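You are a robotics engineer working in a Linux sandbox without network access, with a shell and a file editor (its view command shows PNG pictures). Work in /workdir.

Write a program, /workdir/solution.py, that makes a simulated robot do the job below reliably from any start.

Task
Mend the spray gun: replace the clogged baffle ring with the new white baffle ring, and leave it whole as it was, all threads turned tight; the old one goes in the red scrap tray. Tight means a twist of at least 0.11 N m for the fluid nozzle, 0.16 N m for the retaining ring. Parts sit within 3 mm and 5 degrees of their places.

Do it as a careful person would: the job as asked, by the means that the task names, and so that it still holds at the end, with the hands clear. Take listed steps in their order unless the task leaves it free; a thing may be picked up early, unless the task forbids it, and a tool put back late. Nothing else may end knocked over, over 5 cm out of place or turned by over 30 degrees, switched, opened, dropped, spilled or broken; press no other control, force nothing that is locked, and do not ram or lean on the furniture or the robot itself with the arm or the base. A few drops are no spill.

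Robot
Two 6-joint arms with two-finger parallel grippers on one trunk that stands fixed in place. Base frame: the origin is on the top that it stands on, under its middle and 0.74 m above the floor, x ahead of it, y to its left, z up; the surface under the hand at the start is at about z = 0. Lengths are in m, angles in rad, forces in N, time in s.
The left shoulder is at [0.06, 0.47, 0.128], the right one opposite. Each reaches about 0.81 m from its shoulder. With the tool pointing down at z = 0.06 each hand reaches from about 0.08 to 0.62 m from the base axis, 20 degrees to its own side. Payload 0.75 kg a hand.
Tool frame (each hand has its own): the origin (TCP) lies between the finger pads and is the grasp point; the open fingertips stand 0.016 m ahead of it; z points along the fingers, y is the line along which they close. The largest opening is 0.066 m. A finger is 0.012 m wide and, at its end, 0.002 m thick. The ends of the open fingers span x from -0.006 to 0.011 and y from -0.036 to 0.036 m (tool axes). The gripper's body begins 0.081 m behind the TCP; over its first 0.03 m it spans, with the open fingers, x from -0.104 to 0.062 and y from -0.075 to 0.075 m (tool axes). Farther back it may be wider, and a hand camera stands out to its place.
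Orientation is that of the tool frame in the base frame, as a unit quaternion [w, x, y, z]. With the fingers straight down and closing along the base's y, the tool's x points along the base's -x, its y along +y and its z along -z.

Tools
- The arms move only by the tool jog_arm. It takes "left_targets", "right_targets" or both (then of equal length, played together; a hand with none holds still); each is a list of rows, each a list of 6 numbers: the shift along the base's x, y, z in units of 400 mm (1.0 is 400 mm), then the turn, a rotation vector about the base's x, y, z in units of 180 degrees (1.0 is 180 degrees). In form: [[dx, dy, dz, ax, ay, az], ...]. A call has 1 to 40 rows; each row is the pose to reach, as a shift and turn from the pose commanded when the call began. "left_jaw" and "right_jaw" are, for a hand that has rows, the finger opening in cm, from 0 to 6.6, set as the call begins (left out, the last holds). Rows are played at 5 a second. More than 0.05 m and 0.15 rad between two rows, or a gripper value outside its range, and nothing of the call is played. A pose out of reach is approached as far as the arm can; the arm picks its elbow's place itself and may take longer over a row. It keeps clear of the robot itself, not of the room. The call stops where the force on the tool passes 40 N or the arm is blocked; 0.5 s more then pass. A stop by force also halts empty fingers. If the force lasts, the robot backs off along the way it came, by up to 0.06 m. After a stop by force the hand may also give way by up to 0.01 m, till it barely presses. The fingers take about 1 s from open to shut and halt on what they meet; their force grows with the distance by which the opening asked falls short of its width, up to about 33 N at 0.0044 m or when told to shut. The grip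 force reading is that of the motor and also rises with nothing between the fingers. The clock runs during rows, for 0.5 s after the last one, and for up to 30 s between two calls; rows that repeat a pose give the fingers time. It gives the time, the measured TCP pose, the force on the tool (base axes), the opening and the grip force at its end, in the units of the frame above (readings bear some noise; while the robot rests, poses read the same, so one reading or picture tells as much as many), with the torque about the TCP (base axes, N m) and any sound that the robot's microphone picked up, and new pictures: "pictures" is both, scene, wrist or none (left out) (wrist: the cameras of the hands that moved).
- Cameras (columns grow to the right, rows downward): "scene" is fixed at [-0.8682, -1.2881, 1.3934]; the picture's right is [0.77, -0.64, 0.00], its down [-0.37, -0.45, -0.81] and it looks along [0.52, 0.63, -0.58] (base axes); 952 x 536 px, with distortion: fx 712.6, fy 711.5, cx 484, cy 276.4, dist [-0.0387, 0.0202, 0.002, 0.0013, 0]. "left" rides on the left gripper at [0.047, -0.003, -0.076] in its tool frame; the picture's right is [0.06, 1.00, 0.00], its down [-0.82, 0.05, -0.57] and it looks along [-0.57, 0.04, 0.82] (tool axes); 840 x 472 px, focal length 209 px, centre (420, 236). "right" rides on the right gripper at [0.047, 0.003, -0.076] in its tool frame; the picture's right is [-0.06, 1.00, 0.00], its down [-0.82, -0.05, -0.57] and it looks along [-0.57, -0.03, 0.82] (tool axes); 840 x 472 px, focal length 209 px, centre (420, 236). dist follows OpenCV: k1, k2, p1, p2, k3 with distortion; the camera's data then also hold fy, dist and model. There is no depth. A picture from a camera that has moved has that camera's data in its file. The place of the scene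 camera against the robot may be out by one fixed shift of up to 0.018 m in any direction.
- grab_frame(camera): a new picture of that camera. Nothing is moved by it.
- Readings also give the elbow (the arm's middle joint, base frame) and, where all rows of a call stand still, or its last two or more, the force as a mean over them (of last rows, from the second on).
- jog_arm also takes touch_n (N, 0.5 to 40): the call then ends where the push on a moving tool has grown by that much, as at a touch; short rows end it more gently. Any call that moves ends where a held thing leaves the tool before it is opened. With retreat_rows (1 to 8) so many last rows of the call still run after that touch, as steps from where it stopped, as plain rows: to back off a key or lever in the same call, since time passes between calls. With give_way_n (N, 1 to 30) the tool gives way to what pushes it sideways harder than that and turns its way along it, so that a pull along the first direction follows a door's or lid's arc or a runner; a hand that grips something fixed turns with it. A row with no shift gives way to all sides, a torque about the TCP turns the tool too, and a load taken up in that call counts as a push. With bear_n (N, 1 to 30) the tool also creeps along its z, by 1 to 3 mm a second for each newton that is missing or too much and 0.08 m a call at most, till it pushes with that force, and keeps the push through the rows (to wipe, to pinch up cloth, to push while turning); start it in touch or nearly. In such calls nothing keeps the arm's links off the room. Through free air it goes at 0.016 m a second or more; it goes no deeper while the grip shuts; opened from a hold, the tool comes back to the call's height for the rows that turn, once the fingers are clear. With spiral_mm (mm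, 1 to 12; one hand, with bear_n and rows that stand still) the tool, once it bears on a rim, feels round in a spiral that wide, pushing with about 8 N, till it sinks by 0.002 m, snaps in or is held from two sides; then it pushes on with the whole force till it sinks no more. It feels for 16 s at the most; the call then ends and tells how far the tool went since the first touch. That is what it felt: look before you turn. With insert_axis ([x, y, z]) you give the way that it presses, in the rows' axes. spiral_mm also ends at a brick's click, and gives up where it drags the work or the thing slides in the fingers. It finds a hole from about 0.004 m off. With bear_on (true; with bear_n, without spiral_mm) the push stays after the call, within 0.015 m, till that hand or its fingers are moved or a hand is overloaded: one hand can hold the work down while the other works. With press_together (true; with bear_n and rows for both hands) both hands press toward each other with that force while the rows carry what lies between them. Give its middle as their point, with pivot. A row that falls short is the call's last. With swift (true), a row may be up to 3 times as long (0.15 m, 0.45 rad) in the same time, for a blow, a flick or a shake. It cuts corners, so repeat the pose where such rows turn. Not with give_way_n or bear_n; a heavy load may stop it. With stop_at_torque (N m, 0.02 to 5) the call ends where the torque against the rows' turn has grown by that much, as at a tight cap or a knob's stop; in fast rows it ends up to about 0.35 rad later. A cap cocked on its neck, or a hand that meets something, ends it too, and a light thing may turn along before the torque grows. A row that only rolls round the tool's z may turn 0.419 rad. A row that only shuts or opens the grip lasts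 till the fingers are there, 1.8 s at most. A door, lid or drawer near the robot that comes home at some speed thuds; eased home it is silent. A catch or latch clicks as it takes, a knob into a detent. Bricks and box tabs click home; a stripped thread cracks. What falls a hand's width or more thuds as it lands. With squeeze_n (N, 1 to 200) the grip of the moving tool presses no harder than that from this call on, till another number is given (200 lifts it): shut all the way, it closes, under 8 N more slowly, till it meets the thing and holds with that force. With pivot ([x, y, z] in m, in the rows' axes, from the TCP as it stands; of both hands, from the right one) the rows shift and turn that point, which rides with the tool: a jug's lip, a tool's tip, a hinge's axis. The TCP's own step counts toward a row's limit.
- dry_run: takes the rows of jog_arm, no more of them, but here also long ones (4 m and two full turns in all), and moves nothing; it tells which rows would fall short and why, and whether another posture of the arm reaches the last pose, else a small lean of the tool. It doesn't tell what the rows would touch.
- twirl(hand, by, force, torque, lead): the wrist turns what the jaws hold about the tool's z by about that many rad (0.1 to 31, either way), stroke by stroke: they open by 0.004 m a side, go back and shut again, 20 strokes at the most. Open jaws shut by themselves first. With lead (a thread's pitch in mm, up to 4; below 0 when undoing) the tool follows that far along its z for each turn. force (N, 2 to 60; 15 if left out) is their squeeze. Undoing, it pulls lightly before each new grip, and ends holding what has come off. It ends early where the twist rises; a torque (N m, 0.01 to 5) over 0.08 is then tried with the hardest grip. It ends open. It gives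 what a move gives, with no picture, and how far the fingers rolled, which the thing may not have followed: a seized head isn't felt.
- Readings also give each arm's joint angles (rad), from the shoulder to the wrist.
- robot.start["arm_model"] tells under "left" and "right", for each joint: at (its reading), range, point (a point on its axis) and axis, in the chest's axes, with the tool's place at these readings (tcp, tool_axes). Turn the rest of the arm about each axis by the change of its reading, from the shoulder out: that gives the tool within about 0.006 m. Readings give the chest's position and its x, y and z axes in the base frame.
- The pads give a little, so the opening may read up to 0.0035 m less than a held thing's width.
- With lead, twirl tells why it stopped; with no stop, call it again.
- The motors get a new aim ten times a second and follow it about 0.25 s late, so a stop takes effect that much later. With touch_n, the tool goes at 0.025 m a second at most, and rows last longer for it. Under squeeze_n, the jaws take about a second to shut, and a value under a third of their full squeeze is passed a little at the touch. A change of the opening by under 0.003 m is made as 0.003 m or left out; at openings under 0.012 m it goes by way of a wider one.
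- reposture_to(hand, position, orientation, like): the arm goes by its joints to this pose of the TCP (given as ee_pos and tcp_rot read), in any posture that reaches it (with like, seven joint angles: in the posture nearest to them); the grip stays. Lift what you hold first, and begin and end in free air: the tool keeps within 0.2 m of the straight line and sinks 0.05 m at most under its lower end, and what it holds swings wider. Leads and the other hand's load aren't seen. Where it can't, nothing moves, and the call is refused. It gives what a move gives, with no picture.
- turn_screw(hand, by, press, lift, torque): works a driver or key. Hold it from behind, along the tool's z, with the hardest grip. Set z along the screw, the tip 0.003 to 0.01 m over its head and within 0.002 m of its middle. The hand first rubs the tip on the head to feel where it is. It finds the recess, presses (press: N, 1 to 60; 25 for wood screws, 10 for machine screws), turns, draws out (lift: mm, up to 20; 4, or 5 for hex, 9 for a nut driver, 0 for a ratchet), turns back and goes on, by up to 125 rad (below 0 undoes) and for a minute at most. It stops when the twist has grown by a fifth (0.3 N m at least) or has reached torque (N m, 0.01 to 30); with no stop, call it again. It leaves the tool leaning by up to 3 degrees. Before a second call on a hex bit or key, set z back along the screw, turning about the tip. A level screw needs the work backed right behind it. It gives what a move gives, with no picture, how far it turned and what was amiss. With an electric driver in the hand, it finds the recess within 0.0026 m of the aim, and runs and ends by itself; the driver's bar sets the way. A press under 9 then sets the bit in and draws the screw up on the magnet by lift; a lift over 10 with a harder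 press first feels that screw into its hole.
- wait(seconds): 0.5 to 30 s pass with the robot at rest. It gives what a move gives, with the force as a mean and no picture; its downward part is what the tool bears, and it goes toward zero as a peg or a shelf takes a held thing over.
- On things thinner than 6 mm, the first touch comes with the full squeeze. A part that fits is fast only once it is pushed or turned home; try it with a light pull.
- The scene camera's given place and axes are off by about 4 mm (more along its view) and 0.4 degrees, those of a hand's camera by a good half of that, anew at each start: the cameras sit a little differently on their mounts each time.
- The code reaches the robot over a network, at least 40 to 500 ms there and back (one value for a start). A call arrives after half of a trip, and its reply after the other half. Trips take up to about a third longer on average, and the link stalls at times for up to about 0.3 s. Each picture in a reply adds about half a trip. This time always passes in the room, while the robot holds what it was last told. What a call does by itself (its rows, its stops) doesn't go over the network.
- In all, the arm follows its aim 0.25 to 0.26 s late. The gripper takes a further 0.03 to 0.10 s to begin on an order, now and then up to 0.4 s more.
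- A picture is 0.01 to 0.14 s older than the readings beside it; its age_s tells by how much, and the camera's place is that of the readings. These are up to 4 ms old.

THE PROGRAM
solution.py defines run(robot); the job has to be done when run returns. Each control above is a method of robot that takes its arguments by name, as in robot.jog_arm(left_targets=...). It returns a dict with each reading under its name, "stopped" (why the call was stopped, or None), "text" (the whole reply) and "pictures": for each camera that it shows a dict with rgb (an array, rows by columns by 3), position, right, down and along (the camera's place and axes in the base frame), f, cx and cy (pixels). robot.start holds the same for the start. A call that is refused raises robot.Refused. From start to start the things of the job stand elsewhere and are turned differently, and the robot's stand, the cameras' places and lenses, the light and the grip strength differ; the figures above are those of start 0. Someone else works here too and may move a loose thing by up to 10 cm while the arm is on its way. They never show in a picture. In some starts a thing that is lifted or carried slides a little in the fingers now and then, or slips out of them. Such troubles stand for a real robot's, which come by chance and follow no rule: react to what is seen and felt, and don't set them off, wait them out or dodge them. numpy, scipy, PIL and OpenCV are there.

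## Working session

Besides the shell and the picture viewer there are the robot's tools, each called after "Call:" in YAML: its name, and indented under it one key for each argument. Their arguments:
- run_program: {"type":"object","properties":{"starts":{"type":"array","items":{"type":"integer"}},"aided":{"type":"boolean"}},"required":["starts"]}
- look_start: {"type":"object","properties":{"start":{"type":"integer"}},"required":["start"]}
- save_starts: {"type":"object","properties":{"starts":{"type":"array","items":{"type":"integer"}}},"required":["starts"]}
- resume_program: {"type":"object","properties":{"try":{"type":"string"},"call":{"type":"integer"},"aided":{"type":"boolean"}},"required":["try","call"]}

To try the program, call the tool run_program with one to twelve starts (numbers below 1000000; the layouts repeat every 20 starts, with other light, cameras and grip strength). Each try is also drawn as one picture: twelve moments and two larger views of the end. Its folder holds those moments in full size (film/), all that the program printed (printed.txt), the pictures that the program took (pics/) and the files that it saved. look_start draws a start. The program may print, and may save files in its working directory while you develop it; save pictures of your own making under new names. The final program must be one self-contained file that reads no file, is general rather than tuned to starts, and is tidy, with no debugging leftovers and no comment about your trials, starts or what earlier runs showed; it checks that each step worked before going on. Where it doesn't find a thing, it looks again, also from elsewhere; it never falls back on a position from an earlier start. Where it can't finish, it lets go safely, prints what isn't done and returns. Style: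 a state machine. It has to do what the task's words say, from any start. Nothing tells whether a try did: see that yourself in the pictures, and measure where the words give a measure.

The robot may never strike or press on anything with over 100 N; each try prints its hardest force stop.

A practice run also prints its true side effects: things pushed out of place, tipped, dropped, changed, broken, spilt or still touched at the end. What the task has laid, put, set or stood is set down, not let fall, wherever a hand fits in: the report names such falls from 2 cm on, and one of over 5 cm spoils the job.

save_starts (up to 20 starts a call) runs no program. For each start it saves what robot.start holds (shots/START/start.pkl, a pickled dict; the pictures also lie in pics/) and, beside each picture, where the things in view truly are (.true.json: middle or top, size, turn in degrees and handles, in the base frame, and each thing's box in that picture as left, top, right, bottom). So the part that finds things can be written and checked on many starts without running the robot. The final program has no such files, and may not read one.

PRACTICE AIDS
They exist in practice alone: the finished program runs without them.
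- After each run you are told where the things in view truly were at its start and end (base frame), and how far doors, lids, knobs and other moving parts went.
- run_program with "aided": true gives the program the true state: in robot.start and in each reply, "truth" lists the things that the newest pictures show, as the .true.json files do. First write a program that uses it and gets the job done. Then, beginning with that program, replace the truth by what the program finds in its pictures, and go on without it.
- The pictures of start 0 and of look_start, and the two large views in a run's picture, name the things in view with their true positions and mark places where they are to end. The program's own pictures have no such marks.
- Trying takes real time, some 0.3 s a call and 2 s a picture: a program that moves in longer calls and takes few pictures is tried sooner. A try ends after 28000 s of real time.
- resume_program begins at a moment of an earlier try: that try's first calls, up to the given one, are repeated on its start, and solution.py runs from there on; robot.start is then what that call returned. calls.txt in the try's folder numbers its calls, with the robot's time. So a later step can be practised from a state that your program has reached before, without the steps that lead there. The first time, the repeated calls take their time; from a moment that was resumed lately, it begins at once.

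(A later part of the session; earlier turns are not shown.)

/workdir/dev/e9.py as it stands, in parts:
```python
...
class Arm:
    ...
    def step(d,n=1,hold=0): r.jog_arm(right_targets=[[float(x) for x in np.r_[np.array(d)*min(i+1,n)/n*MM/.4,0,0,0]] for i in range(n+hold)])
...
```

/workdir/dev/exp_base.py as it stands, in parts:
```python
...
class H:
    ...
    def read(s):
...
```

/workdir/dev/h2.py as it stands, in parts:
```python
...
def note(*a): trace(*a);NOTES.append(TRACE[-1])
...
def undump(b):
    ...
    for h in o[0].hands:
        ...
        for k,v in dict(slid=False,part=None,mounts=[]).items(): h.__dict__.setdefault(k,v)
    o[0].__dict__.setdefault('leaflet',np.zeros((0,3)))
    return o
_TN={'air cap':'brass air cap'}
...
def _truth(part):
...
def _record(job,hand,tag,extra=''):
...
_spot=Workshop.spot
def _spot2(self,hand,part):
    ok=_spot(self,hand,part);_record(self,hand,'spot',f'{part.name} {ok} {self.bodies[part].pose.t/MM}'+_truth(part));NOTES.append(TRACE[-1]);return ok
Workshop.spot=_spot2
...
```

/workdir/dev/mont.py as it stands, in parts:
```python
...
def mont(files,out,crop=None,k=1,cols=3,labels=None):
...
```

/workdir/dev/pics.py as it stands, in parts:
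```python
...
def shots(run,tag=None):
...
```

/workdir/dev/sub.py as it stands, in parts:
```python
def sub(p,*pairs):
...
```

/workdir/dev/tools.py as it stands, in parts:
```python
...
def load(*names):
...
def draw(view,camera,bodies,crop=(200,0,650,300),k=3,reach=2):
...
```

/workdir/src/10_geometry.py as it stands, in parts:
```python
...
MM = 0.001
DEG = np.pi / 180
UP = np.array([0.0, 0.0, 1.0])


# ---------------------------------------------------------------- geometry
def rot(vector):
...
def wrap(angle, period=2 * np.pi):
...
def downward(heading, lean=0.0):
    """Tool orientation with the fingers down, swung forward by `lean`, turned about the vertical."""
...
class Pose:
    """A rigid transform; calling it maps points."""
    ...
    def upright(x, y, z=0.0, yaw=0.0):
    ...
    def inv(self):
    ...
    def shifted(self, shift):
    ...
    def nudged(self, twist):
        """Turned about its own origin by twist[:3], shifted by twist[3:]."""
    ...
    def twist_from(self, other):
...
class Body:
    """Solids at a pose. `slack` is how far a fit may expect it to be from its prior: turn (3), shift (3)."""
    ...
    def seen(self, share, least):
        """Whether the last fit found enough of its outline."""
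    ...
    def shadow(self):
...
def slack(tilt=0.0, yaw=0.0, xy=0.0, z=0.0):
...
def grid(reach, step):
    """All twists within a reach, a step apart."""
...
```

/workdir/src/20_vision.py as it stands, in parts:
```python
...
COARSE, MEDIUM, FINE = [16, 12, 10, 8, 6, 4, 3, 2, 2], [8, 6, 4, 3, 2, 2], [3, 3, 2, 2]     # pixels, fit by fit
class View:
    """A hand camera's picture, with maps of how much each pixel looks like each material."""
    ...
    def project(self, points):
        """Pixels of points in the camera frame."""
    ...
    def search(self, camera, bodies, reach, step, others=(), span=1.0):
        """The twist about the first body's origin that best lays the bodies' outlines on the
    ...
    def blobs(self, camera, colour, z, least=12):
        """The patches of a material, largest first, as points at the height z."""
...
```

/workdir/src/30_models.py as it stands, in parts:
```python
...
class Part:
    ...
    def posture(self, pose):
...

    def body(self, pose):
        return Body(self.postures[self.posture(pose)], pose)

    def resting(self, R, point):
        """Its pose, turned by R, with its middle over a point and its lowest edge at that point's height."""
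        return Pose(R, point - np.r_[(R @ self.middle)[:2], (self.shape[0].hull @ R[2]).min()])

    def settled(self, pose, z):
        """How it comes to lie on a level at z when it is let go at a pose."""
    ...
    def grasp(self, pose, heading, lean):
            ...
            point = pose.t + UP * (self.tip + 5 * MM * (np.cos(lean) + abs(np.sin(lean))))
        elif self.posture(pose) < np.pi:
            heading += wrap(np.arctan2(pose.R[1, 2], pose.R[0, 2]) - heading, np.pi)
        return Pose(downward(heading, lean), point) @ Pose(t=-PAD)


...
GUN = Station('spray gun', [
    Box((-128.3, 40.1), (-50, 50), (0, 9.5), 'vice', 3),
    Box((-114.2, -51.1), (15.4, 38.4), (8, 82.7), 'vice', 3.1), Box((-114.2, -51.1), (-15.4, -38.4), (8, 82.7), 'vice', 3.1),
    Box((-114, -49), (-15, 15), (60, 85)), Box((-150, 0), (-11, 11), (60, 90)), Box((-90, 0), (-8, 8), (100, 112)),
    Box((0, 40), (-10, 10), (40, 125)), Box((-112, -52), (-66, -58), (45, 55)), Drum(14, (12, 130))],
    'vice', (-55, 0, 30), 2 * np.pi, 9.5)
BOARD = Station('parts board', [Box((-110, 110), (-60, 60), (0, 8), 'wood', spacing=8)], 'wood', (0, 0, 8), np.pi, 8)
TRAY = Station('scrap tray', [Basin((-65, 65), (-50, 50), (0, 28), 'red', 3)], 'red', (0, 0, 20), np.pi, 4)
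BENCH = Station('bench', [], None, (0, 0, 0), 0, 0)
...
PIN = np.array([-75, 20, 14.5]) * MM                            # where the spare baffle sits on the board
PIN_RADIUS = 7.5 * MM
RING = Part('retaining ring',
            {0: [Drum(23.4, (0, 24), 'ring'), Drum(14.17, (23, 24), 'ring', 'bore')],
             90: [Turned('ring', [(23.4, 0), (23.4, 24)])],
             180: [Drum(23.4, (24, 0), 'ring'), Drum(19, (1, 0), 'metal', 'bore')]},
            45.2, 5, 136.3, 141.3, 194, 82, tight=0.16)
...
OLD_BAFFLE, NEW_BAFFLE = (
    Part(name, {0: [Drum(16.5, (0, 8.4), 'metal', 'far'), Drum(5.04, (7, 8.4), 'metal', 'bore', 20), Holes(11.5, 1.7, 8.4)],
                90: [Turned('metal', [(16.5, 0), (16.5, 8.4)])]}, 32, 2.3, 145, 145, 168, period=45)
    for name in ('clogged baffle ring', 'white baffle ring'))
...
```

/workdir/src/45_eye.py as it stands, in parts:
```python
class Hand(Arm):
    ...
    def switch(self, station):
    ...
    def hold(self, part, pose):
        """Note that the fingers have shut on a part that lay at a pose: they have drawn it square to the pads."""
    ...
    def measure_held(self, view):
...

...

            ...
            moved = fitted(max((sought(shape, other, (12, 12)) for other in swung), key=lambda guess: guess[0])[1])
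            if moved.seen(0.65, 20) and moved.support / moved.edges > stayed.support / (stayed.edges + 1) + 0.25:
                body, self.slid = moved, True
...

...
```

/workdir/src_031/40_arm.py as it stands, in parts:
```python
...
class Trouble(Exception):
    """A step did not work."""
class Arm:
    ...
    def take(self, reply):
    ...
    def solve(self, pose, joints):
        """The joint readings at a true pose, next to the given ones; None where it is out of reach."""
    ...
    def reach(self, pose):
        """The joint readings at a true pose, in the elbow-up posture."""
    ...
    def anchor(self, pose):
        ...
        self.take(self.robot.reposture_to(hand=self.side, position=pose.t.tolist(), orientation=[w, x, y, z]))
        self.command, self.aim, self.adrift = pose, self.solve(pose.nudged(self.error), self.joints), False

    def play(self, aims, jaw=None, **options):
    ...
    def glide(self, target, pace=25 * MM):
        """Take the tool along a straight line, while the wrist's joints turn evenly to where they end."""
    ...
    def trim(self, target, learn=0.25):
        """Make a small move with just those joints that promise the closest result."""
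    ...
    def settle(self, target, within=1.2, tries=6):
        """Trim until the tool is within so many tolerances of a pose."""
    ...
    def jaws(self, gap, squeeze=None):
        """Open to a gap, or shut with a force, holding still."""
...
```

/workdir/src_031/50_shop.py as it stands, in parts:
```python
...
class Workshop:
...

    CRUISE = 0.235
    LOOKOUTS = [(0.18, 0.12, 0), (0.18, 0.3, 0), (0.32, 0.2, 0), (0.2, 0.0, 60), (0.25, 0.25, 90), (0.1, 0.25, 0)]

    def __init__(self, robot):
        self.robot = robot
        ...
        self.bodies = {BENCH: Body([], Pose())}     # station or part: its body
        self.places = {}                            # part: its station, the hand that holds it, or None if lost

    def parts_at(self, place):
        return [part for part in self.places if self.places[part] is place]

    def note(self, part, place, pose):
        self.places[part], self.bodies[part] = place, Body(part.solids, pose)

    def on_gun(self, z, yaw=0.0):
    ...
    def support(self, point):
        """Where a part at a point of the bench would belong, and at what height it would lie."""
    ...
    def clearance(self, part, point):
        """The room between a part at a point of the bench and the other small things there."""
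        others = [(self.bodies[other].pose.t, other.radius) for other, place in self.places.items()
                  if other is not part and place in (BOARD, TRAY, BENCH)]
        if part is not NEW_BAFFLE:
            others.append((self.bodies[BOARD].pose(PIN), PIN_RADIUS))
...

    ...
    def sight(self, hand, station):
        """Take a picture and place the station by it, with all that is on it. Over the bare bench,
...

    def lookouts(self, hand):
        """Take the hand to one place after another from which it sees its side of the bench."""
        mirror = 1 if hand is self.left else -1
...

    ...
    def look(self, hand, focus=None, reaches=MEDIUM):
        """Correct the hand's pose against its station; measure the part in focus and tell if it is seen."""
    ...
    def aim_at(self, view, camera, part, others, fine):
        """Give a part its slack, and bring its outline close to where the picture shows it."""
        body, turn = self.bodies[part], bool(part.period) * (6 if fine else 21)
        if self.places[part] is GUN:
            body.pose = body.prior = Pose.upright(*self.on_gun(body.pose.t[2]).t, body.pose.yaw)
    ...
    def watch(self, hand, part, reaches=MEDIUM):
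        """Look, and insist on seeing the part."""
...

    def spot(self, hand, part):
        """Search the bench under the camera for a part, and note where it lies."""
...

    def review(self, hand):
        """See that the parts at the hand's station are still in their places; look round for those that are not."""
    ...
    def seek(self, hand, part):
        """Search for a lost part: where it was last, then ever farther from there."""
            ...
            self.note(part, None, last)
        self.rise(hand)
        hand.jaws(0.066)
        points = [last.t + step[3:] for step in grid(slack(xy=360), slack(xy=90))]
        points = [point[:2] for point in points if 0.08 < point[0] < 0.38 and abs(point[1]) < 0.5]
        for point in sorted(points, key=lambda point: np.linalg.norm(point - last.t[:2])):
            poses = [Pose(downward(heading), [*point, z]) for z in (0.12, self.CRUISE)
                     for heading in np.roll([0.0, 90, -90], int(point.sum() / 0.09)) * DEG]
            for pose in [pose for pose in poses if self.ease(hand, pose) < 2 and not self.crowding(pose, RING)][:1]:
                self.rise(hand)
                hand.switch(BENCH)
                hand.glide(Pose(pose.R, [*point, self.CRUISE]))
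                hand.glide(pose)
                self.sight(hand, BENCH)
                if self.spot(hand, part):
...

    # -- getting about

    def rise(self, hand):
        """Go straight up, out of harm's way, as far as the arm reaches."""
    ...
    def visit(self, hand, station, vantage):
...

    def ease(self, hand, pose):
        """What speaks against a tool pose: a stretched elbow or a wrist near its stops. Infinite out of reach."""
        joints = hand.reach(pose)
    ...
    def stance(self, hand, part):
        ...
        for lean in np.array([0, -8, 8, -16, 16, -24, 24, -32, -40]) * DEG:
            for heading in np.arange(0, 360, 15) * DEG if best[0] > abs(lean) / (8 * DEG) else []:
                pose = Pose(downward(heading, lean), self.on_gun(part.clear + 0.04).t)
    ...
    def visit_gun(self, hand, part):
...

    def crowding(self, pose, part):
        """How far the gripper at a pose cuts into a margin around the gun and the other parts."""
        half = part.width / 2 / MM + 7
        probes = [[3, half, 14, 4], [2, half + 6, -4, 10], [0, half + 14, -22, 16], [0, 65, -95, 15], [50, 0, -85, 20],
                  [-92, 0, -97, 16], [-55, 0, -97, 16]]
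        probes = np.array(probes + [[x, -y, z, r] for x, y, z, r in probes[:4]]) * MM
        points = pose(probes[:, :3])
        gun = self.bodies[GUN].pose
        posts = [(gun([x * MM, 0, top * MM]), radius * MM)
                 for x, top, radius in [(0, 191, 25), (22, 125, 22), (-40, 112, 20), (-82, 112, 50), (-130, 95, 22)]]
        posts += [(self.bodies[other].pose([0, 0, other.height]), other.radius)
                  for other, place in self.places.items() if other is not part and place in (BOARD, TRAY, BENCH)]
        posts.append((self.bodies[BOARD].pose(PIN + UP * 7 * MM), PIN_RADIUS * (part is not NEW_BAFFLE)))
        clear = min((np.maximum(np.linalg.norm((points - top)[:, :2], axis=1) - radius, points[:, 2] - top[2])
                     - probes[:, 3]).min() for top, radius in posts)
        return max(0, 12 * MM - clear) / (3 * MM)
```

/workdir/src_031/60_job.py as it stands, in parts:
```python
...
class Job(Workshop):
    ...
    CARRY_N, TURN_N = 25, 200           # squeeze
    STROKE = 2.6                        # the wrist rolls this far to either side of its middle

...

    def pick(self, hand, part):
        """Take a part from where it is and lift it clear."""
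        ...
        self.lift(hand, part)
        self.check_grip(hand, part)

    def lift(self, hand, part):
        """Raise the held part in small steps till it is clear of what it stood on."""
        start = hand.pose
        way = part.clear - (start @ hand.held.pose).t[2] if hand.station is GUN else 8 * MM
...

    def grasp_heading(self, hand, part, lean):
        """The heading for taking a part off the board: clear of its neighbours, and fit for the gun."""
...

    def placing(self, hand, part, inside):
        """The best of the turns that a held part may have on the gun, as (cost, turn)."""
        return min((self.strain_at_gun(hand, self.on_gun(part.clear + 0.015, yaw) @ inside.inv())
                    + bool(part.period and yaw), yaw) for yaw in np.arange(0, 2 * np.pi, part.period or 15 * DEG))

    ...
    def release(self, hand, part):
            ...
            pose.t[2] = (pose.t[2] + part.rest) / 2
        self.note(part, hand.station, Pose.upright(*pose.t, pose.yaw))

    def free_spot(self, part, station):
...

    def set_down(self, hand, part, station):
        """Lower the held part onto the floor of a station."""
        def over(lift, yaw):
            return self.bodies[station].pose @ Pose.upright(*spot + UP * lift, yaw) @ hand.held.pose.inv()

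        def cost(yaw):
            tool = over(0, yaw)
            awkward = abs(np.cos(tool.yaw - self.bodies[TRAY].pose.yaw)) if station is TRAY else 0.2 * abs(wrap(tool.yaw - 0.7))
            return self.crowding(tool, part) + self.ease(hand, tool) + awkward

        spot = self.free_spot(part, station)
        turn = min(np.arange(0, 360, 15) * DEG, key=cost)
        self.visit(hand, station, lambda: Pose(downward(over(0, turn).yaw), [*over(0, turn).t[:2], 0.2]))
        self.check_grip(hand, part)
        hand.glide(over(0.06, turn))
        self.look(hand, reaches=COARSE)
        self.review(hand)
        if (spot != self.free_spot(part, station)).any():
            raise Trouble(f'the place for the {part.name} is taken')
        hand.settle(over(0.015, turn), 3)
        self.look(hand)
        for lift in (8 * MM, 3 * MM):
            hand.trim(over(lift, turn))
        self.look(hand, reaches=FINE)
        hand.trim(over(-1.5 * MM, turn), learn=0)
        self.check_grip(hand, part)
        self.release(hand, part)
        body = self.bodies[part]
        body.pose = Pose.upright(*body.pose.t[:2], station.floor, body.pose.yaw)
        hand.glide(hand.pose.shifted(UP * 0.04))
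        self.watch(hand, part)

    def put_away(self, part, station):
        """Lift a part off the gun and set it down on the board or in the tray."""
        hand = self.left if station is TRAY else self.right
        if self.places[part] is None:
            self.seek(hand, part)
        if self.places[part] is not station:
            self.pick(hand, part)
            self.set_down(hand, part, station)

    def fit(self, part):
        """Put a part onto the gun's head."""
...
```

```bash
cd /workdir; ls runs | tail -20; cat dev/t7.py dev/cr.py dev/lf.py dev/rp.py dev/ov2.py; ls dev
```

```text
029_start4
029_start6
030_start0
030_start1
030_start15
030_start2
030_start3
030_start4
030_start6
030_start7
031_start1
031_start10
031_start11
031_start15
031_start3
031_start5
031_start6
031_start8
032_start5
033_start5
import sys;a=sys.argv[:];sys.argv=[a[0],a[1],a[3],'0']
src=open('/workdir/dev/rp.py').read().split("restore(S[i-1][0],True)")[0];exec(src)
job.bodies[BENCH]=Body([],Pose())
_s=View.search;_f=View.fit
def s2(self,cam,b,reach,step,*x,**k):
    r=_s(self,cam,b,reach,step,*x,**k)
    if reach[3]>.012: SC.append((round(r[1],2),(b[0].pose.nudged(r[0]).t[:2]/MM).round()))
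    return r
def f2(self,*x,**k):
    r=_f(self,*x,**k);b=x[3][0];print('  fit',b.pose.t/MM,'%.0f/%.0f'%(b.support,b.edges));return r
View.search=s2;View.fit=f2
for d,p in S:
    if d['n'] in map(int,a[3:]):
        REC.n=d['n'];REC.p=p;REC.pic={};REC.truth={t['name']:dict(t,n=d['n']) for t in d.get('truth') or [] if 'centre' in t}
        h=restore(d,True);SC=[];part=eval(a[2]);job.spot(h,part);print(TRACE[-1][:90]);print(sorted(SC,key=lambda s:-s[0])[:9])
# cr.py RUN name n0 [max] : crops around a thing's true place in each picture from call n0 on
import sys;sys.path.insert(0,'/workdir/dev')
from pics import *
load('10','20','30')
ims=[];lab=[]
for spec in sys.argv[1:]:
  run,name,n0,mx=spec.split(':');k=0;got=[]
  for d,p in shots(glob.glob(f'/workdir/runs/{run}*')[0][9:]):
    t=next((t for t in d.get('truth') or [] if name in t['name'] and 'centre' in t),None)
    if t and d['n']>=int(n0) and 'fit' in d:
        v=View(p);C=Pose(*d['fit'][:2])@Pose(*d['fit'][2:]);q=C.inv()(t['centre']);u=v.project(q).astype(int)
        if q[2]>0 and 0<u[0]<840 and 0<u[1]<300:
            im=cv2.copyMakeBorder(v.rgb,50,50,50,50,cv2.BORDER_CONSTANT)[u[1]:u[1]+100,u[0]:u[0]+100]
            got.append((q[2],d['n'],cv2.resize(im,None,fx=3,fy=3,interpolation=cv2.INTER_CUBIC)))
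  for z,n,im in sorted(got,key=lambda g:g[0])[:int(mx)]: ims.append(im);lab.append(f'{n} {z*1000:.0f}')
mont(ims,'/workdir/v/a.png',cols=6,labels=lab)
import sys;sys.path.insert(0,'/workdir/dev')
from pics import *
load('10','20','30')
ims=[]
for s in range(20):
    st=pickle.load(open(f'shots/{s}/start.pkl','rb'));T=truth(s);L=T['spray gun leaflet'];o=f"{s} {L['centre'][:2]} {L['yaw']} {L['size'] if s==0 else ''}"
    P=Pose.upright(*L['centre'][:2],0,L['yaw']*DEG)
    for side in ('right','left'):
        p=st['pictures'][side];v=View(p);v.cover_fingers(MOUNTS[side],.066);C=Pose(np.array([p['right'],p['down'],p['along']]).T,p['position'])
        v.maps['paper']=m=(ramp(v.red,-.01,.03)*ramp(-v.red,-.16,-.12)*ramp(v.blue,-.2,-.15)*ramp(v.image.max(axis=2),70,100)).astype(np.float32)
        B=v.blobs(C,'paper',0,2000)
        if B: q=P.inv()(B[0]);o+=f' | n{len(B[0])} foot {np.percentile(q[:,1],[0,.5])*1000} x{B[0][:,0].min():.2f}'
        else: o+=' | none'
        if s in (0,1,5,9) and side=='right': im=v.rgb.copy();im[(m>.6)&(v.covered==0)]=[255,0,255];ims.append(im)
    print(o)
mont(ims,'/workdir/v/a.png',cols=4,k=.5,crop=(0,0,840,472))
# rp.py RUN n0 n1 : replay the looks with the present sources, starting from the recorded state before n0
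import sys;sys.path.insert(0,'/workdir/dev')
from pics import *
G=globals()
for f in sorted(glob.glob('/workdir/src/[1-6]*'))+['/workdir/dev/h2.py']: exec(open(f).read(),G)
run_=glob.glob(f'/workdir/runs/{sys.argv[1]}*')[0][9:];n0,n1=int(sys.argv[2]),int(sys.argv[3])
S=[(d,p) for d,p in shots(run_) if 'fit' in d]
class Fake:
    n=0;truth={};pic={}
    def grab_frame(s,camera): return {'pictures':{camera:s.p}}
REC=Fake()
marks=pickle.load(open(f'/workdir/{run_}/marks.pkl','rb'))
job,_=undump(marks[max(k for k in marks if k<=n0)])
i=next(k for k,(d,p) in enumerate(S) if d['n']>=n0)
def restore(d,full):
    side=list(d['pictures'])[0];h=getattr(job,side);h.robot=REC;h.take(d)
    if full:
        h.error=h.bearing=Pose(*d['fit'][:2]).twist_from(h.read);h.mount=Pose(*d['fit'][2:])
        st=next(eval(n) for n,_,_ in d['bodies'] if isinstance(eval(n),Station));h.station=st
        for k in list(job.places):
            if job.places[k] in (st,h): job.places[k]=None
        for n,R,t in d['bodies']:
            o=eval(n);job.bodies[o]=Body(o.solids,Pose(R,t))
            if o is not st: job.places[o]=st
        h.held=None
        if d['held']:
            o=eval(d['held'][0]);job.places[o]=h;h.held=Body(o.solids,Pose(*d['held'][1:]),[0,1.5*DEG,2*DEG,1.5*MM,.4*MM,1.2*MM]);h.held.prior=h.held.pose
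    return h
restore(S[i-1][0],True);ims=[];lab=[]
for d,p in S[i:]:
    if d['n']>n1: break
    REC.n=d['n'];REC.p=p;REC.pic={};REC.truth={t['name']:dict(t,n=d['n']) for t in d.get('truth') or [] if 'centre' in t}
    h=restore(d,False)
    try:
        if d['tag']=='sight': job.sight(h,h.station)
        else: job.look(h,eval(d.get('focus') or 'None'),{'look3':FINE,'look8':MEDIUM,'look16':COARSE}[d['tag']])
    except Trouble as e: trace('TROUBLE',e)
    if len(sys.argv)>4 and d['n'] in eval(sys.argv[4]):
        v=h.view();B=[b for k,b in job.bodies.items() if k is h.station or job.places.get(k) is h.station]
        if h.station is GUN: B.append(Body(POST if len(B)>1 else NECK,job.bodies[GUN].pose))
        ims.append(draw(v,h.camera,B,crop=eval(sys.argv[5]) if len(sys.argv)>5 else (270,60,570,280),k=3));lab.append(str(d['n']))
print('\n'.join(t[:230] for t in TRACE))
if ims: mont(ims,'/workdir/v/a.png',cols=2,labels=lab)
import sys;sys.path.insert(0,'/workdir/dev')
from pics import *
load('10','20','30')
# ov2.py RUN n0 n1 [crop] [k]
run=glob.glob(f'/workdir/runs/{sys.argv[1]}*')[0][9:];ns=eval(sys.argv[2])
crop=eval(sys.argv[3]) if len(sys.argv)>3 else (200,0,640,280);k=int(sys.argv[4]) if len(sys.argv)>4 else 2
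ims=[];lab=[]
for d,p in shots(run):
    if d['n'] not in ns: continue
    v=View(p)
    if 'fit' in d and len(sys.argv)<6:
        W=Pose(*d['fit'][:2]);M=Pose(*d['fit'][2:]);v.cover_fingers(M,d['gap'])
        B=[eval(n).body(Pose(R,t)) if isinstance(eval(n),Part) else Body(eval(n).solids,Pose(R,t)) for n,R,t in d['bodies']]
        B+=[Body(NECK if len(d['bodies'])==1 else POST,Pose(R,t)) for n,R,t in d['bodies'] if n=='GUN']
        if d['held']: B.append(Body(eval(d['held'][0]).shape if d.get('shape') else eval(d['held'][0]).solids,W@Pose(*d['held'][1:])))
        ims.append(draw(v,W@M,B,crop=crop,k=k))
    else: ims.append(draw(v,Pose(),[],crop=crop,k=k))
    lab.append(f"{d['n']} {d.get('tag')}")
mont(ims,'/workdir/v/a.png',cols=max(1,1800//((crop[2]-crop[0])*k)),labels=lab)
b.sh
ba.py
ba1.pkl
ba1.py
ba2.py
ba3.pkl
ba3.py
ba4.py
ba5.py
ba6.pkl
ba6.py
ba7.pkl
ba7.py
ba8.pkl
ba8.py
cal.py
cal2.py
core0.py
cr.py
drop.py
e1.py
e10.py
e11.py
e12.py
e13.py
e14.py
e15.py
e16.py
e17.py
e2.py
e3.py
e4.py
e5.py
e6.py
e7.py
e8.py
e9.py
exp_base.py
fing.py
h2.py
harness.py
he.py
he2.py
hs.py
id1.py
id2.py
id3.py
id4.py
id5.py
id6.py
jl.py
kin.py
last.sh
lay.py
lf.py
lib0.py
mk.sh
mont.py
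mt.py
ov.py
ov2.py
ovh.py
pics.py
plot.py
rp.py
src_v0
state.py
state.sh
sub.py
t1.py
t2.py
t3.py
t4.py
t5.py
t6.py
t7.py
t8.py
tl.py
tools.py
tri.py
x.py
zb.py
```

View /workdir/start0/pics/000_scene.png

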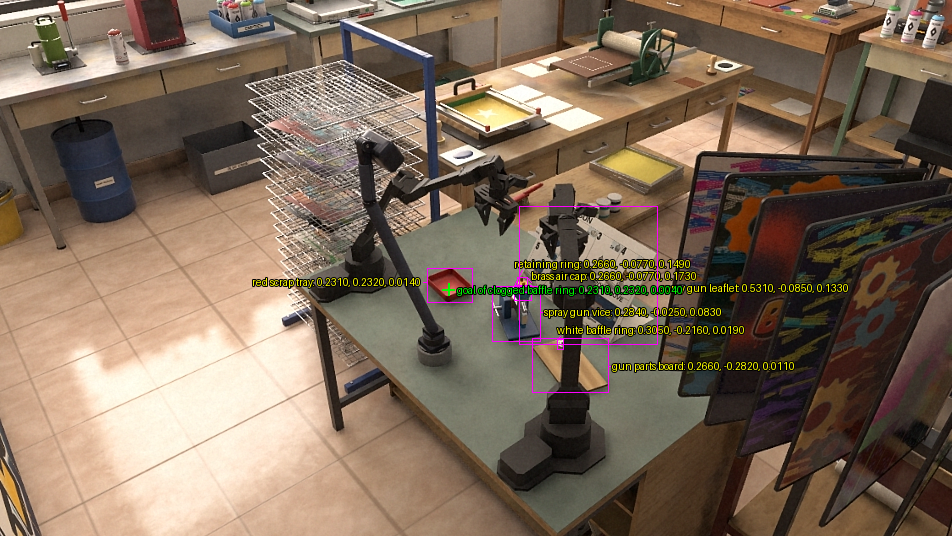

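```bash
cd /workdir; cat > /tmp/e1.py <<'EOF'
import sys;sys.path.insert(0,'/workdir/dev')
from sub import sub
sub('src/45_eye.py',("stayed.support / (stayed.edges + 1) + 0.25","stayed.support / (stayed.edges + 1) + 0.33"))
sub('src/40_arm.py',("""        self.command, self.aim, self.adrift = pose, self.solve(pose.nudged(self.error), self.joints), False
""","""        aim = self.solve(pose.nudged(self.error), self.joints)
        self.command, self.aim, self.adrift = pose, self.joints if aim is None else aim, False
"""))
sub('src/30_models.py',("""    def body(self, pose):
""","""    def on_side(self, pose):
        return 0 < self.posture(pose) < np.pi

    def body(self, pose):
"""),("""        elif self.posture(pose) < np.pi:
""","""        elif self.on_side(pose):
"""),("""        return Body(self.postures[self.posture(pose)], pose)
""","""        return Body(self.postures[self.posture(pose)], pose)

    def turns(self):
        \"\"\"The orientations in which it is looked for on the bench.\"\"\"
        return [rot(UP * yaw) @ rot([0, tilt, 0]) for tilt in self.postures
                for yaw in (np.arange(0, 360, 30) * DEG if 0 < tilt < np.pi else [0.0])]
"""))
sub('src/50_shop.py',
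("""        self.places = {}                            # part: its station, the hand that holds it, or None if lost
""","""        self.places = {}                            # part: its station, the hand that holds it, or None if lost
        self.leaflet = np.zeros((0, 2))             # points of the bench that the upright leaflet shuts off
"""),
("""        self.places[part], self.bodies[part] = place, Body(part.solids, pose)
""","""        self.places[part], self.bodies[part] = place, part.body(pose)

    def middle(self, part):
        return self.bodies[part].pose(part.middle)

    def neighbours(self, part):
        return [other for other, place in self.places.items() if other is not part and place in (BOARD, TRAY, BENCH)]
"""),
("""        others = [(self.bodies[other].pose.t, other.radius) for other, place in self.places.items()
                  if other is not part and place in (BOARD, TRAY, BENCH)]
""","""        others = [(self.middle(other), other.radius) for other in self.neighbours(part)]
"""),
("""    def lookouts(self, hand):
""","""    def find_leaflet(self, hand):
        for patch in hand.view().blobs(hand.camera, 'paper', 0, 4000):
            points = np.unique(patch[:, :2].round(2), axis=0)
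            self.leaflet = np.vstack([self.leaflet, points[(abs(points - [0.44, 0]) < [0.17, 0.42]).all(axis=1)]])

    def lookouts(self, hand):
"""),
("""        body, turn = self.bodies[part], bool(part.period) * (6 if fine else 21)
""","""        body = self.bodies[part]
        turn = bool(part.period or part.on_side(body.pose)) * (6 if fine else 21)
"""),
(("    def spot(self, hand, part):","    def review("),'''    def spot(self, hand, part, near=False):
        """Search the bench under the camera for a part, or just near to where it was, and note how it lies."""
        view, camera, guesses, fits = hand.view(), hand.camera, {tilt: [] for tilt in part.postures}, []
        scenery = [self.bodies[GUN].shadow()]
        centre = self.middle(part) if near else (camera.t + hand.pose.t) / 2
        for tile in grid(slack(xy=30 if near else 150), slack(xy=30)):
            point = centre + tile[3:]
            point[2] = self.support(point)[1]
            for R in part.turns():
                body = part.body(part.resting(R, point))
                twist, score = view.search(camera, [body], slack(xy=16), slack(xy=2), scenery, span=1.5)
                guesses[part.posture(body.pose)].append((score, R, point + twist[3:]))
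        for candidates in guesses.values():
            taken = []
            for _, R, point in sorted(candidates, key=lambda guess: -guess[0]):
                if len(taken) == 6:
                    break
                if self.clearance(part, point) > -8 * MM and sum(np.linalg.norm(point - other) < 6 * MM for other in taken) < 2:
                    taken.append(point)
                    body = part.body(part.resting(R, np.r_[point[:2], self.support(point)[1]]))
                    turn = 20 if part.on_side(body.pose) else part.period / 2 / DEG
                    twist, _ = view.search(camera, [body], slack(0, turn, 4), slack(1, 5, 0.8), scenery)
                    body.pose, body.slack = body.pose.nudged(twist), slack(0, turn / 4, 3, 3)
                    view.fit(hand.pose, hand.mount, slack(), [body] + scenery, FINE)
                    if body.seen(0.5, 20):
                        fits.append((body.support - 0.4 * body.edges, body.pose))
        if fits:
            pose = max(fits, key=lambda fit: fit[0])[1]
            place, z = self.support(pose(part.middle))
            ray, level = pose(part.middle) - camera.t, part.resting(pose.R, UP * z)(part.middle)[2]
            self.note(part, place, pose.shifted(ray * ((level - camera.t[2]) / ray[2] - 1)))
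        return bool(fits)

'''),
(("        self.rise(hand)\n        hand.jaws(0.066)\n","    # -- getting about"),'''        self.rise(hand)
        hand.jaws(0.066)
        points = [last.t + step[3:] for step in grid(slack(xy=400), slack(xy=100))]
        points = [point for point in points if 0.06 < point[0] < 0.42 and abs(point[1]) < 0.55]
        for point in sorted(points, key=lambda point: np.linalg.norm(point - last.t)):
            if self.hover(hand, point, 0.0) and self.spot(hand, part):
                found = self.middle(part)
                if self.hover(hand, found, hand.pose.yaw + 90 * DEG) and self.spot(hand, part, near=True):
                    return
                self.note(part, None, last)
        raise Trouble(f'the {part.name} is nowhere to be seen')

'''),
("""    def ease(self, hand, pose):
""","""    def hover(self, hand, point, heading):
        \"\"\"Bring the hand over a point of the bench, low and near to a heading if there is room; tell if it could.\"\"\"
        for z, turn in itertools.product((0.1, 0.16, self.CRUISE), (0, 45, -45, 90, -90, 135, -135, 180)):
            low, high = (Pose(downward(heading + turn * DEG), [*point[:2], level]) for level in (z, self.CRUISE))
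            if self.ease(hand, low) + self.ease(hand, high) < 3 and not self.crowding(low, RING):
                self.rise(hand)
                hand.switch(BENCH)
                hand.glide(high)
                hand.glide(low)
                return self.sight(hand, BENCH)
        return False

    def ease(self, hand, pose):
"""),
(("    def crowding(self, pose, part):",None),'''    def crowding(self, pose, part):
        """How far the gripper at a pose cuts into a margin around the gun, the other parts, the leaflet
        and the robot's own posts."""
        half = part.width / 2 / MM + 7
        probes = [[3, half, 14, 4], [2, half + 6, -4, 10], [0, half + 14, -22, 16], [0, 65, -95, 15], [50, 0, -85, 20],
                  [-92, 0, -97, 16], [-55, 0, -97, 16], [0, 0, -150, 40], [0, 0, -200, 45]]
        probes = np.array(probes + [[x, -y, z, r] for x, y, z, r in probes[:4]]) * MM
        points = pose(probes[:, :3])
        gun = self.bodies[GUN].pose
        posts = [(gun([x * MM, 0, top * MM]), radius * MM)
                 for x, top, radius in [(0, 191, 25), (22, 125, 22), (-40, 112, 20), (-82, 112, 50), (-130, 95, 22)]]
        posts += [(np.r_[self.middle(other)[:2], self.bodies[other].pose(other.shape[0].hull)[:, 2].max()], other.radius)
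                  for other in self.neighbours(part)]
        posts.append((self.bodies[BOARD].pose(PIN + UP * 7 * MM), PIN_RADIUS * (part is not NEW_BAFFLE)))
        posts += [(np.array(top), radius) for top, radius in self.FIXTURES]
        gaps = [np.maximum(np.linalg.norm((points - top)[:, :2], axis=1) - radius, points[:, 2] - top[2]) for top, radius in posts]
        if len(self.leaflet):
            feet = points[:, None, :2] - points[:, None, 2:] * [self.LEAFLET_SLOPE, 0]
            gaps.append(np.maximum(np.linalg.norm(feet - self.leaflet, axis=2).min(axis=1), points[:, 2] - self.LEAFLET_TOP))
        return max(0, 12 * MM - (gaps - probes[:, 3]).min()) / (3 * MM)
'''),
("""    CRUISE = 0.235
""","""    CRUISE = 0.235
    LEAFLET_TOP, LEAFLET_SLOPE = 0.265, 0.36
    FIXTURES = [((0, 0, 0.08), 0.045), ((-0.02, 0, 0.7), 0.025), ((0, 0.47, 0.17), 0.08), ((0, -0.47, 0.17), 0.08)]
"""))
sub('src/60_job.py',
("""            hand.jaws(0.066)
        for hand in self.hands:
""","""            hand.jaws(0.066)
            self.find_leaflet(hand)
        for hand in self.hands:
"""),
(("    def pick(self, hand, part):","    def lift("),'''    def pick(self, hand, part, lean=None):
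        """Take a part from where it is and lift it clear. `lean` is given where the part is to go onto the gun."""
        def grasp(lift):
            return part.grasp(self.bodies[part].pose, heading, lean).shifted(UP * lift)

        place = self.places[part]
        if place is hand:
            return
        if place is GUN:
            heading, lean = self.visit_gun(hand, part)
        else:
            heading, lean = self.approach(hand, part, lean)
            self.visit(hand, place, lambda: self.vantage(grasp(0), place))
        hand.jaws(part.width + 16 * MM)
        if place is not GUN:
            hand.glide(grasp(0.06))
        if place is BENCH:
            self.sight(hand, BENCH)
            self.spot(hand, part, near=True)
        self.watch(hand, part, COARSE)
        if place is not GUN and self.crowding(grasp(0), part) > self.CRAMPED:
            raise Trouble(f'the {part.name} does not lie as it seemed to')
        for lift in (22 * MM, 10 * MM, 0):
            hand.settle(grasp(lift), 2.5 if lift else 1.2)
            self.watch(hand, part)
        hand.settle(grasp(0))
        self.grip(hand, part, self.CARRY_N)
        hand.hold(part, self.bodies[part].pose)
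        self.places[part] = hand
        self.lift(hand, part)
        self.check_grip(hand, part)

'''),
(("    def grasp_heading(","    def placing("),'''    def vantage(self, tool, station):
        """The pose from which to come down to a tool pose. The board and the tray are best seen straight down."""
        if station is BENCH:
            return Pose(tool.R, [*tool.t[:2], self.CRUISE])
        return Pose(downward(tool.yaw), [*tool.t[:2], 0.2])

    def approach(self, hand, part, gun_lean):
        """The heading and lean for taking a part that lies about: clear of its neighbours, and such that
        it can then be put onto the gun or stood upright."""
        pose = self.bodies[part].pose

        def cost(heading, lean):
            tool = part.grasp(pose, heading, lean)
            inside, crowding = tool.inv() @ pose, self.crowding(tool, part)
            if crowding > self.CRAMPED - 1 or hand.reach(self.vantage(tool, self.places[part])) is None:
                return np.inf
            total = crowding + self.ease(hand, tool) + 0.2 * abs(wrap(tool.yaw - 0.7))
            if gun_lean is None:
                total += 4 * abs(wrap(self.righting(inside, np.pi) - self.righting(inside))) + abs(lean + 0.2)
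            elif part.period:
                total += self.placing(hand, part, inside)[0]
            return total

        leans = np.array([-37, -25, -12, 0, 15, 30, 45]) * DEG if gun_lean is None else [gun_lean]
        best, heading, lean = min((cost(heading, lean), heading, lean) for heading in HEADINGS for lean in leans)
        if best == np.inf:
            raise Trouble(f'there is no way to take the {part.name}')
        return heading, lean

    @staticmethod
    def righting(inside, limit=39 * DEG):
        """The lean of the tool, within a limit, at which a held part stands upright."""
        return np.clip(np.arctan2(-inside.R[0, 2], -inside.R[2, 2]), -limit, limit)

'''),
("""        self.note(part, hand.station, Pose.upright(*pose.t, pose.yaw))
""","""        station = hand.station
        self.note(part, station, Pose.upright(*pose.t, pose.yaw) if station is GUN else part.settled(pose, station.floor))
"""),
(("    def set_down(","    def fit("),'''    def set_down(self, hand, part, station):
        """Lower the held part onto the floor of a station, as nearly upright as the hand can lean."""
        def over(lift, heading, most=np.pi):
            R = downward(heading, min(self.righting(hand.held.pose), most)) @ hand.held.pose.R
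            return part.resting(R, self.bodies[station].pose(spot) + UP * lift) @ hand.held.pose.inv()

        def cost(heading):
            tool = over(0, heading)
            awkward = abs(np.cos(heading - self.bodies[TRAY].pose.yaw)) if station is TRAY else 0.2 * abs(wrap(heading - 0.7))
            return self.crowding(tool, part) + self.ease(hand, tool) + self.ease(hand, self.vantage(tool, station)) + awkward

        spot = self.free_spot(part, station)
        heading = min(HEADINGS, key=cost)
        self.visit(hand, station, lambda: self.vantage(over(0, heading), station))
        self.check_grip(hand, part)
        hand.glide(over(0.06, heading, 10 * DEG))
        self.look(hand, reaches=COARSE)
        self.review(hand)
        if (spot != self.free_spot(part, station)).any():
            raise Trouble(f'the place for the {part.name} is taken')
        hand.settle(over(0.015, heading), 3)
        self.look(hand)
        for lift in (8 * MM, 3 * MM):
            hand.trim(over(lift, heading))
        self.look(hand, reaches=FINE)
        hand.trim(over(-1.5 * MM, heading), learn=0)
        self.check_grip(hand, part)
        lean = self.righting(hand.held.pose)
        self.release(hand, part)
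        hand.glide(hand.pose.shifted(UP * 0.04))
        if lean > 25 * DEG:
            hand.glide(Pose(downward(heading), self.middle(part) + UP * 0.06))
        self.watch(hand, part, COARSE)

    def put_away(self, part, station):
        """Bring a part into the tray, or to stand upright on the board, from wherever it is."""
        hand = self.left if station is TRAY else self.right
        for _ in range(4):
            if self.places[part] is None:
                self.seek(hand, part)
            if self.places[part] is station and (station is TRAY or not part.posture(self.bodies[part].pose)):
                return
            self.pick(hand, part)
            self.set_down(hand, part, station)
        raise Trouble(f'the {part.name} does not stay upright')

'''),
("""        self.pick(hand, part)
        yaw = self.placing""","""        self.put_away(part, BOARD)
        self.pick(hand, part, self.stance(hand, part)[1])
        yaw = self.placing"""),
("""            self.check_grip(hand, part)
            catches = 0
""","""            self.check_grip(hand, part)
            if hand.slid:
                raise Trouble(f'the {part.name} has slid in the fingers')
            catches = 0
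"""),
("""    STROKE = 2.6  ""","""    CRAMPED = 7                         # crowding at which the hand would touch something
    STROKE = 2.6  """),
("for yaw in np.arange(0, 2 * np.pi, part.period or 15 * DEG))","for yaw in np.arange(0, 2 * np.pi, part.period or 15 * DEG))"))
sub('src/10_geometry.py',("UP = np.array([0.0, 0.0, 1.0])\n","UP = np.array([0.0, 0.0, 1.0])\nHEADINGS = np.arange(0, 360, 15) * DEG\n"))
sub('src/50_shop.py',("for heading in np.arange(0, 360, 15) * DEG if","for heading in HEADINGS if"))
sub('dev/h2.py',("o[0].__dict__.setdefault('leaflet',np.zeros((0,3)))","o[0].__dict__.setdefault('leaflet',np.zeros((0,2)))"),
("""def _spot2(self,hand,part):
    ok=_spot(self,hand,part);_record(self,hand,'spot',f'{part.name} {ok} {self.bodies[part].pose.t/MM}'+_truth(part))""","""def _spot2(self,hand,part,near=False):
    ok=_spot(self,hand,part,near);P=self.bodies[part].pose;_record(self,hand,'spot',f'{part.name} {ok} {self.middle(part)/MM} t{P.tilt/DEG:.0f} a{np.arctan2(P.R[1,2],P.R[0,2])/DEG:.0f}'+_truth(part))"""))
EOF
python3 /tmp/e1.py && dev/b.sh && cat dev/pics.py && cat runs/033_start5/printed.txt && grep -n "sight" runs/033_start5/trace.txt | tail -22 | cut -c1-120
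```

```text
import sys;sys.path.insert(0,'/workdir/dev')
from tools import *
from PIL import Image
def shots(run,tag=None):
    L=pickle.load(open(f'/workdir/{run}/log.pkl','rb'));F={}
    for f in sorted(glob.glob(f'/workdir/{run}/pics/*.png')):
        im=np.array(Image.open(f).convert('RGB'));F[int(im[::7,::7].sum())]=(f,im)
    out=[]
    last={}
    for d in L:
        if 'right_joint angles' in d: last={k:v for k,v in d.items() if k[:5] in('right','left_')}
        else: d.update(last)
        if d['call']=='grab_frame' and (tag is None or any(d.get('tag','').strip().startswith(t) for t in tag.split(','))):
            (c,p),=d['pictures'].items()
            if p['sum'] in F: p=dict(p,rgb=F[p['sum']][1],file=F[p['sum']][0]);out.append((d,p))
    return out
if __name__=='__main__':
    S=shots(sys.argv[1],sys.argv[2] if sys.argv[2]!='-' else None);S=eval('S['+sys.argv[3]+']');crop=eval(sys.argv[4]);k=float(sys.argv[5])
    mont([p['rgb'] for d,p in S],'/workdir/v/a.png',crop=crop,k=k,cols=int(1800//((crop[2]-crop[0])*k)),labels=[f"{d['n']} {d.get('tag')}" for d,p in S])
retaining ring [ -726. -2275.  -716.] tilt 90 yaw 178.0 way 2288
air cap [  20. -286.   15.] tilt 97 yaw 19.0 way 143
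fluid nozzle [ 299. -302.   18.] tilt 90 yaw 161.0 way 73
white baffle ring [ 268. -333.   25.] tilt 90 yaw 101.0 way 16
END scrap the old baffle 418 cpu 11
2: 260 r sight parts board True [ 301.1 -241.8] -87 err[-0.1  0.8  0.   0.   0.   0.5] rel[ 83.5  -2.3 203.2] h75 
9: 292 r sight parts board True [ 301.1 -242.6] -87 err[-0.4  0.3 -0.   0.   0.   1.5] rel[ 34.6   0.5 199.9] h75 
15: 314 r sight parts board True [ 301.9 -241.4] -88 err[-0.3 -0.  -0.   0.   0.   0.1] rel[-19.9  -0.2 199. ] h45 
21: 345 r sight parts board True [ 300.  -240.2] -87 err[-0.5  0.3 -0.   0.   0.   0.6] rel[-74.2  20.4 198.8] h0 
27: 371 r sight spray gun True [157.2 -27.3] -116 err[-0.9  0.2 -0.   0.   0.  -0.8] rel[ 181.1 -119.8  267.6] h-0 
28: 373 r sight parts board True [ 314.5 -243.7] -87 err[-0.7 -1.9 -0.   0.   0.  -3.7] rel[ 179.  -302.6  267.8] h-0 
29: 375 r sight parts board True [ 302.8 -240.9] -87 err[-0.5 -0.2  0.   0.   0.   0.5] rel[ 320.4 -198.5  273.9] h0 
30: 377 r sight spray gun True [155.2 -30.3] -116 err[-1.2  0.1  0.   0.   0.  -0.9] rel[198.4   0.8 268.4] h60 
31: 379 r sight parts board True [ 301.2 -243.1] -87 err[-0.4  0.1  0.   0.   0.   0.1] rel[ 249.6 -249.9  272.4] h90 
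32: 381 r sight parts board True [ 313.8 -244.1] -87 err[-0.8 -2.5 -0.   0.   0.  -8.4] rel[ 100.1 -251.6  261.8] h-0 
33: 384 r sight spray gun True [162.  -19.1] -118 err[ 1.5 -0.9 -0.   0.   0.  -6.5] rel[  20.1 -286.1  201. ] h90 
34: 388 r sight parts board False [ 313.8 -244.1] -87 err[ 1.5 -0.9 -0.   0.   0.  -6.5] rel[  19.6 -285.7  109.1] h60 
35: 392 r sight parts board True [ 293.6 -243.7] -87 err[-0.3 -0.7  0.   0.   0.  -6.5] rel[  20.5 -286.5   70.4] h120 
36: 396 r sight parts board True [ 301.4 -243.2] -87 err[-0.3  0.4  0.   0.   0.   0.8] rel[ 299.2 -301.1  206.8] h90 
37: 400 r sight parts board True [ 301.6 -242.7] -87 err[-0.1  0.7  0.   0.   0.   0.6] rel[ 299.3 -302.4  108.4] h150 
38: 405 r sight parts board True [ 301.9 -246.8] -88 err[-0.3  0.5 -0.   0.   0.   0.2] rel[ 297.2 -302.3   66. ] h-120 
39: 409 r sight parts board True [ 305.1 -245.9] -87 err[-1.3  0.1 -0.   0.   0.   2.1] rel[ 267.5 -334.4  202.4] h-0 
40: 413 r sight parts board True [ 301.7 -243.6] -87 err[-0.2  0.9  0.   0.   0.   0.5] rel[ 267.4 -332.8  106.8] h150 
41: 418 r sight parts board True [ 302.3 -247.2] -88 err[0.1 0.8 0.  0.  0.  1.9] rel[ 269.6 -332.6   72.1] h-90 
```

```bash
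cd /workdir; cat > dev/t9.py <<'EOF'
# t9.py RUN mark 'PART,PART' n... : offline spot test
import sys;sys.path.insert(0,'/workdir/dev')
from pics import *
import time
G=globals()
for f in sorted(glob.glob('/workdir/src/[1-6]*'))+['/workdir/dev/h2.py']: exec(open(f).read(),G)
run_=glob.glob(f'/workdir/runs/{sys.argv[1]}*')[0][9:]
S=[(d,p) for d,p in shots(run_) if 'fit' in d]
class Fake:
    n=0;truth={};pic={}
    def grab_frame(s,camera): return {'pictures':{camera:s.p}}
REC=Fake()
marks=pickle.load(open(f'/workdir/{run_}/marks.pkl','rb'))
job,_=undump(marks[max(k for k in marks if k<=int(sys.argv[2]))])
job.bodies[BENCH]=Body([],Pose())
def restore(d):
    side=list(d['pictures'])[0];h=getattr(job,side);h.robot=REC;h.take(d)
    h.error=h.bearing=Pose(*d['fit'][:2]).twist_from(h.read);h.mount=Pose(*d['fit'][2:]);h.held=None;h.station=BENCH
    return h
_f=View.fit;FITS=[]
def f2(self,*x,**k):
    r=_f(self,*x,**k);b=x[3][0];FITS.append(b);return r
View.fit=f2
ims=[];lab=[];T={}
for d,p in S:
    T.update({t['name']:dict(t,n=d['n']) for t in d.get('truth') or [] if 'centre' in t})
    if d['n'] in map(int,sys.argv[4:]):
        REC.n=d['n'];REC.p=p;REC.pic={};REC.truth=T
        h=restore(d)
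        for name in sys.argv[3].split(','):
            part=eval(name)
            for q in eval('[%s]'%sys.argv[3]): job.places[q]=None
            FITS.clear();t0=time.process_time();ok=job.spot(h,part);t=T[_TN.get(part.name,part.name)];c=np.array(t['centre'])
            def show(b): return f'{np.linalg.norm((b.pose(part.middle)-c)[:2])/MM:.0f}mm t{b.pose.tilt/DEG:.0f} {b.support:.0f}/{b.edges:.0f}'
            F=sorted(FITS,key=lambda b:0.4*b.edges-b.support);near=[b for b in F if np.linalg.norm((b.pose(part.middle)-c)[:2])<.015];far=[b for b in F if b not in near]
            off=np.linalg.norm((c-(h.camera.t+h.pose.t)/2)[:2])
            P=job.bodies[part].pose
            print(d['n'],f'z{h.pose.t[2]/MM:.0f} off{off/MM:.0f}',name,ok,f'{np.linalg.norm((job.middle(part)-c)[:2])/MM:.0f} a{np.arctan2(P.R[1,2],P.R[0,2])/DEG:.0f}' if ok else '','| near',[show(b) for b in near[:2]],'far',[show(b) for b in far[:1]],'%.0fs'%(time.process_time()-t0))
            if ok:
                v=h.view();u=v.project(h.camera.inv()(job.middle(part))).astype(int);u=np.clip(u,50,[790,422]);ims.append(draw(v,h.camera,[job.bodies[part]],crop=(u[0]-50,u[1]-50,u[0]+50,u[1]+50),k=3));lab.append(f"{d['n']} {name}")
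if ims: mont(ims,'/workdir/v/a.png',cols=6,labels=lab)
EOF
python3 dev/t9.py 033_start5 257 CAP,NOZZLE,NEW_BAFFLE 384 388 392 396 400 405 409 413 418
```

```text
384 z201 off25 CAP True 9 a-64 | near ['11mm t96 48/65', '14mm t96 39/64'] far ['16mm t96 32/64'] 3s
384 z201 off279 NOZZLE True 288 a-62 | near [] far ['288mm t90 28/45'] 3s
384 z201 off249 NEW_BAFFLE True 249 a23 | near [] far ['249mm t90 38/45'] 3s
388 z109 off24 CAP True 6 a-64 | near ['8mm t96 49/64', '8mm t96 49/64'] far ['183mm t0 6/76'] 3s
388 z109 off292 NOZZLE True 286 a-64 | near [] far ['286mm t90 24/45'] 3s
388 z109 off263 NEW_BAFFLE True 260 a-153 | near [] far ['260mm t90 35/48'] 3s
392 z70 off3 CAP True 5 a-64 | near ['5mm t96 45/62', '7mm t96 39/62'] far ['18mm t96 11/65'] 3s
392 z70 off281 NOZZLE True 289 a-62 | near [] far ['289mm t90 29/45'] 3s
392 z70 off254 NEW_BAFFLE True 249 a35 | near [] far ['249mm t90 30/45'] 3s
396 z207 off282 CAP False  | near [] far ['237mm t0 24/114'] 3s
396 z207 off23 NOZZLE True 130 a0 | near ['8mm t90 23/45'] far ['132mm t0 38/60'] 3s
396 z207 off32 NEW_BAFFLE True 3 a-169 | near ['3mm t90 46/46', '3mm t90 45/45'] far ['43mm t90 21/44'] 3s
400 z108 off301 CAP False  | near [] far ['269mm t96 0/20'] 3s
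400 z108 off25 NOZZLE True 55 a89 | near ['4mm t0 29/62', '4mm t0 29/62'] far ['55mm t90 25/43'] 3s
400 z108 off55 NEW_BAFFLE True 2 a11 | near ['2mm t90 52/52', '2mm t90 52/52'] far ['161mm t0 2/7'] 3s
405 z66 off278 CAP False  | near [] far ['311mm t0 25/113'] 4s
405 z66 off3 NOZZLE True 48 a-88 | near [] far ['48mm t90 23/42'] 3s
405 z66 off41 NEW_BAFFLE True 2 a10 | near ['1mm t90 48/48', '1mm t90 47/48'] far ['150mm t0 0/0'] 3s
409 z202 off228 CAP False  | near [] far ['195mm t0 19/70'] 3s
409 z202 off64 NOZZLE True 128 a0 | near [] far ['130mm t0 37/58'] 3s
409 z202 off25 NEW_BAFFLE True 81 a-90 | near ['11mm t0 30/112'] far ['81mm t90 26/44'] 3s
413 z107 off275 CAP False  | near [] far ['245mm t96 0/29'] 3s
413 z107 off45 NOZZLE True 43 a-57 | near [] far ['43mm t90 26/47'] 3s
413 z107 off24 NEW_BAFFLE True 2 a-169 | near ['1mm t90 49/49', '1mm t90 48/48'] far ['76mm t90 18/35'] 3s
418 z72 off255 CAP False  | near [] far ['319mm t96 0/39'] 3s
418 z72 off43 NOZZLE False  | near [] far ['132mm t90 12/14'] 3s
418 z72 off3 NEW_BAFFLE True 14 a180 | near ['13mm t90 28/48', '13mm t90 28/48'] far ['194mm t90 5/12'] 4s
```

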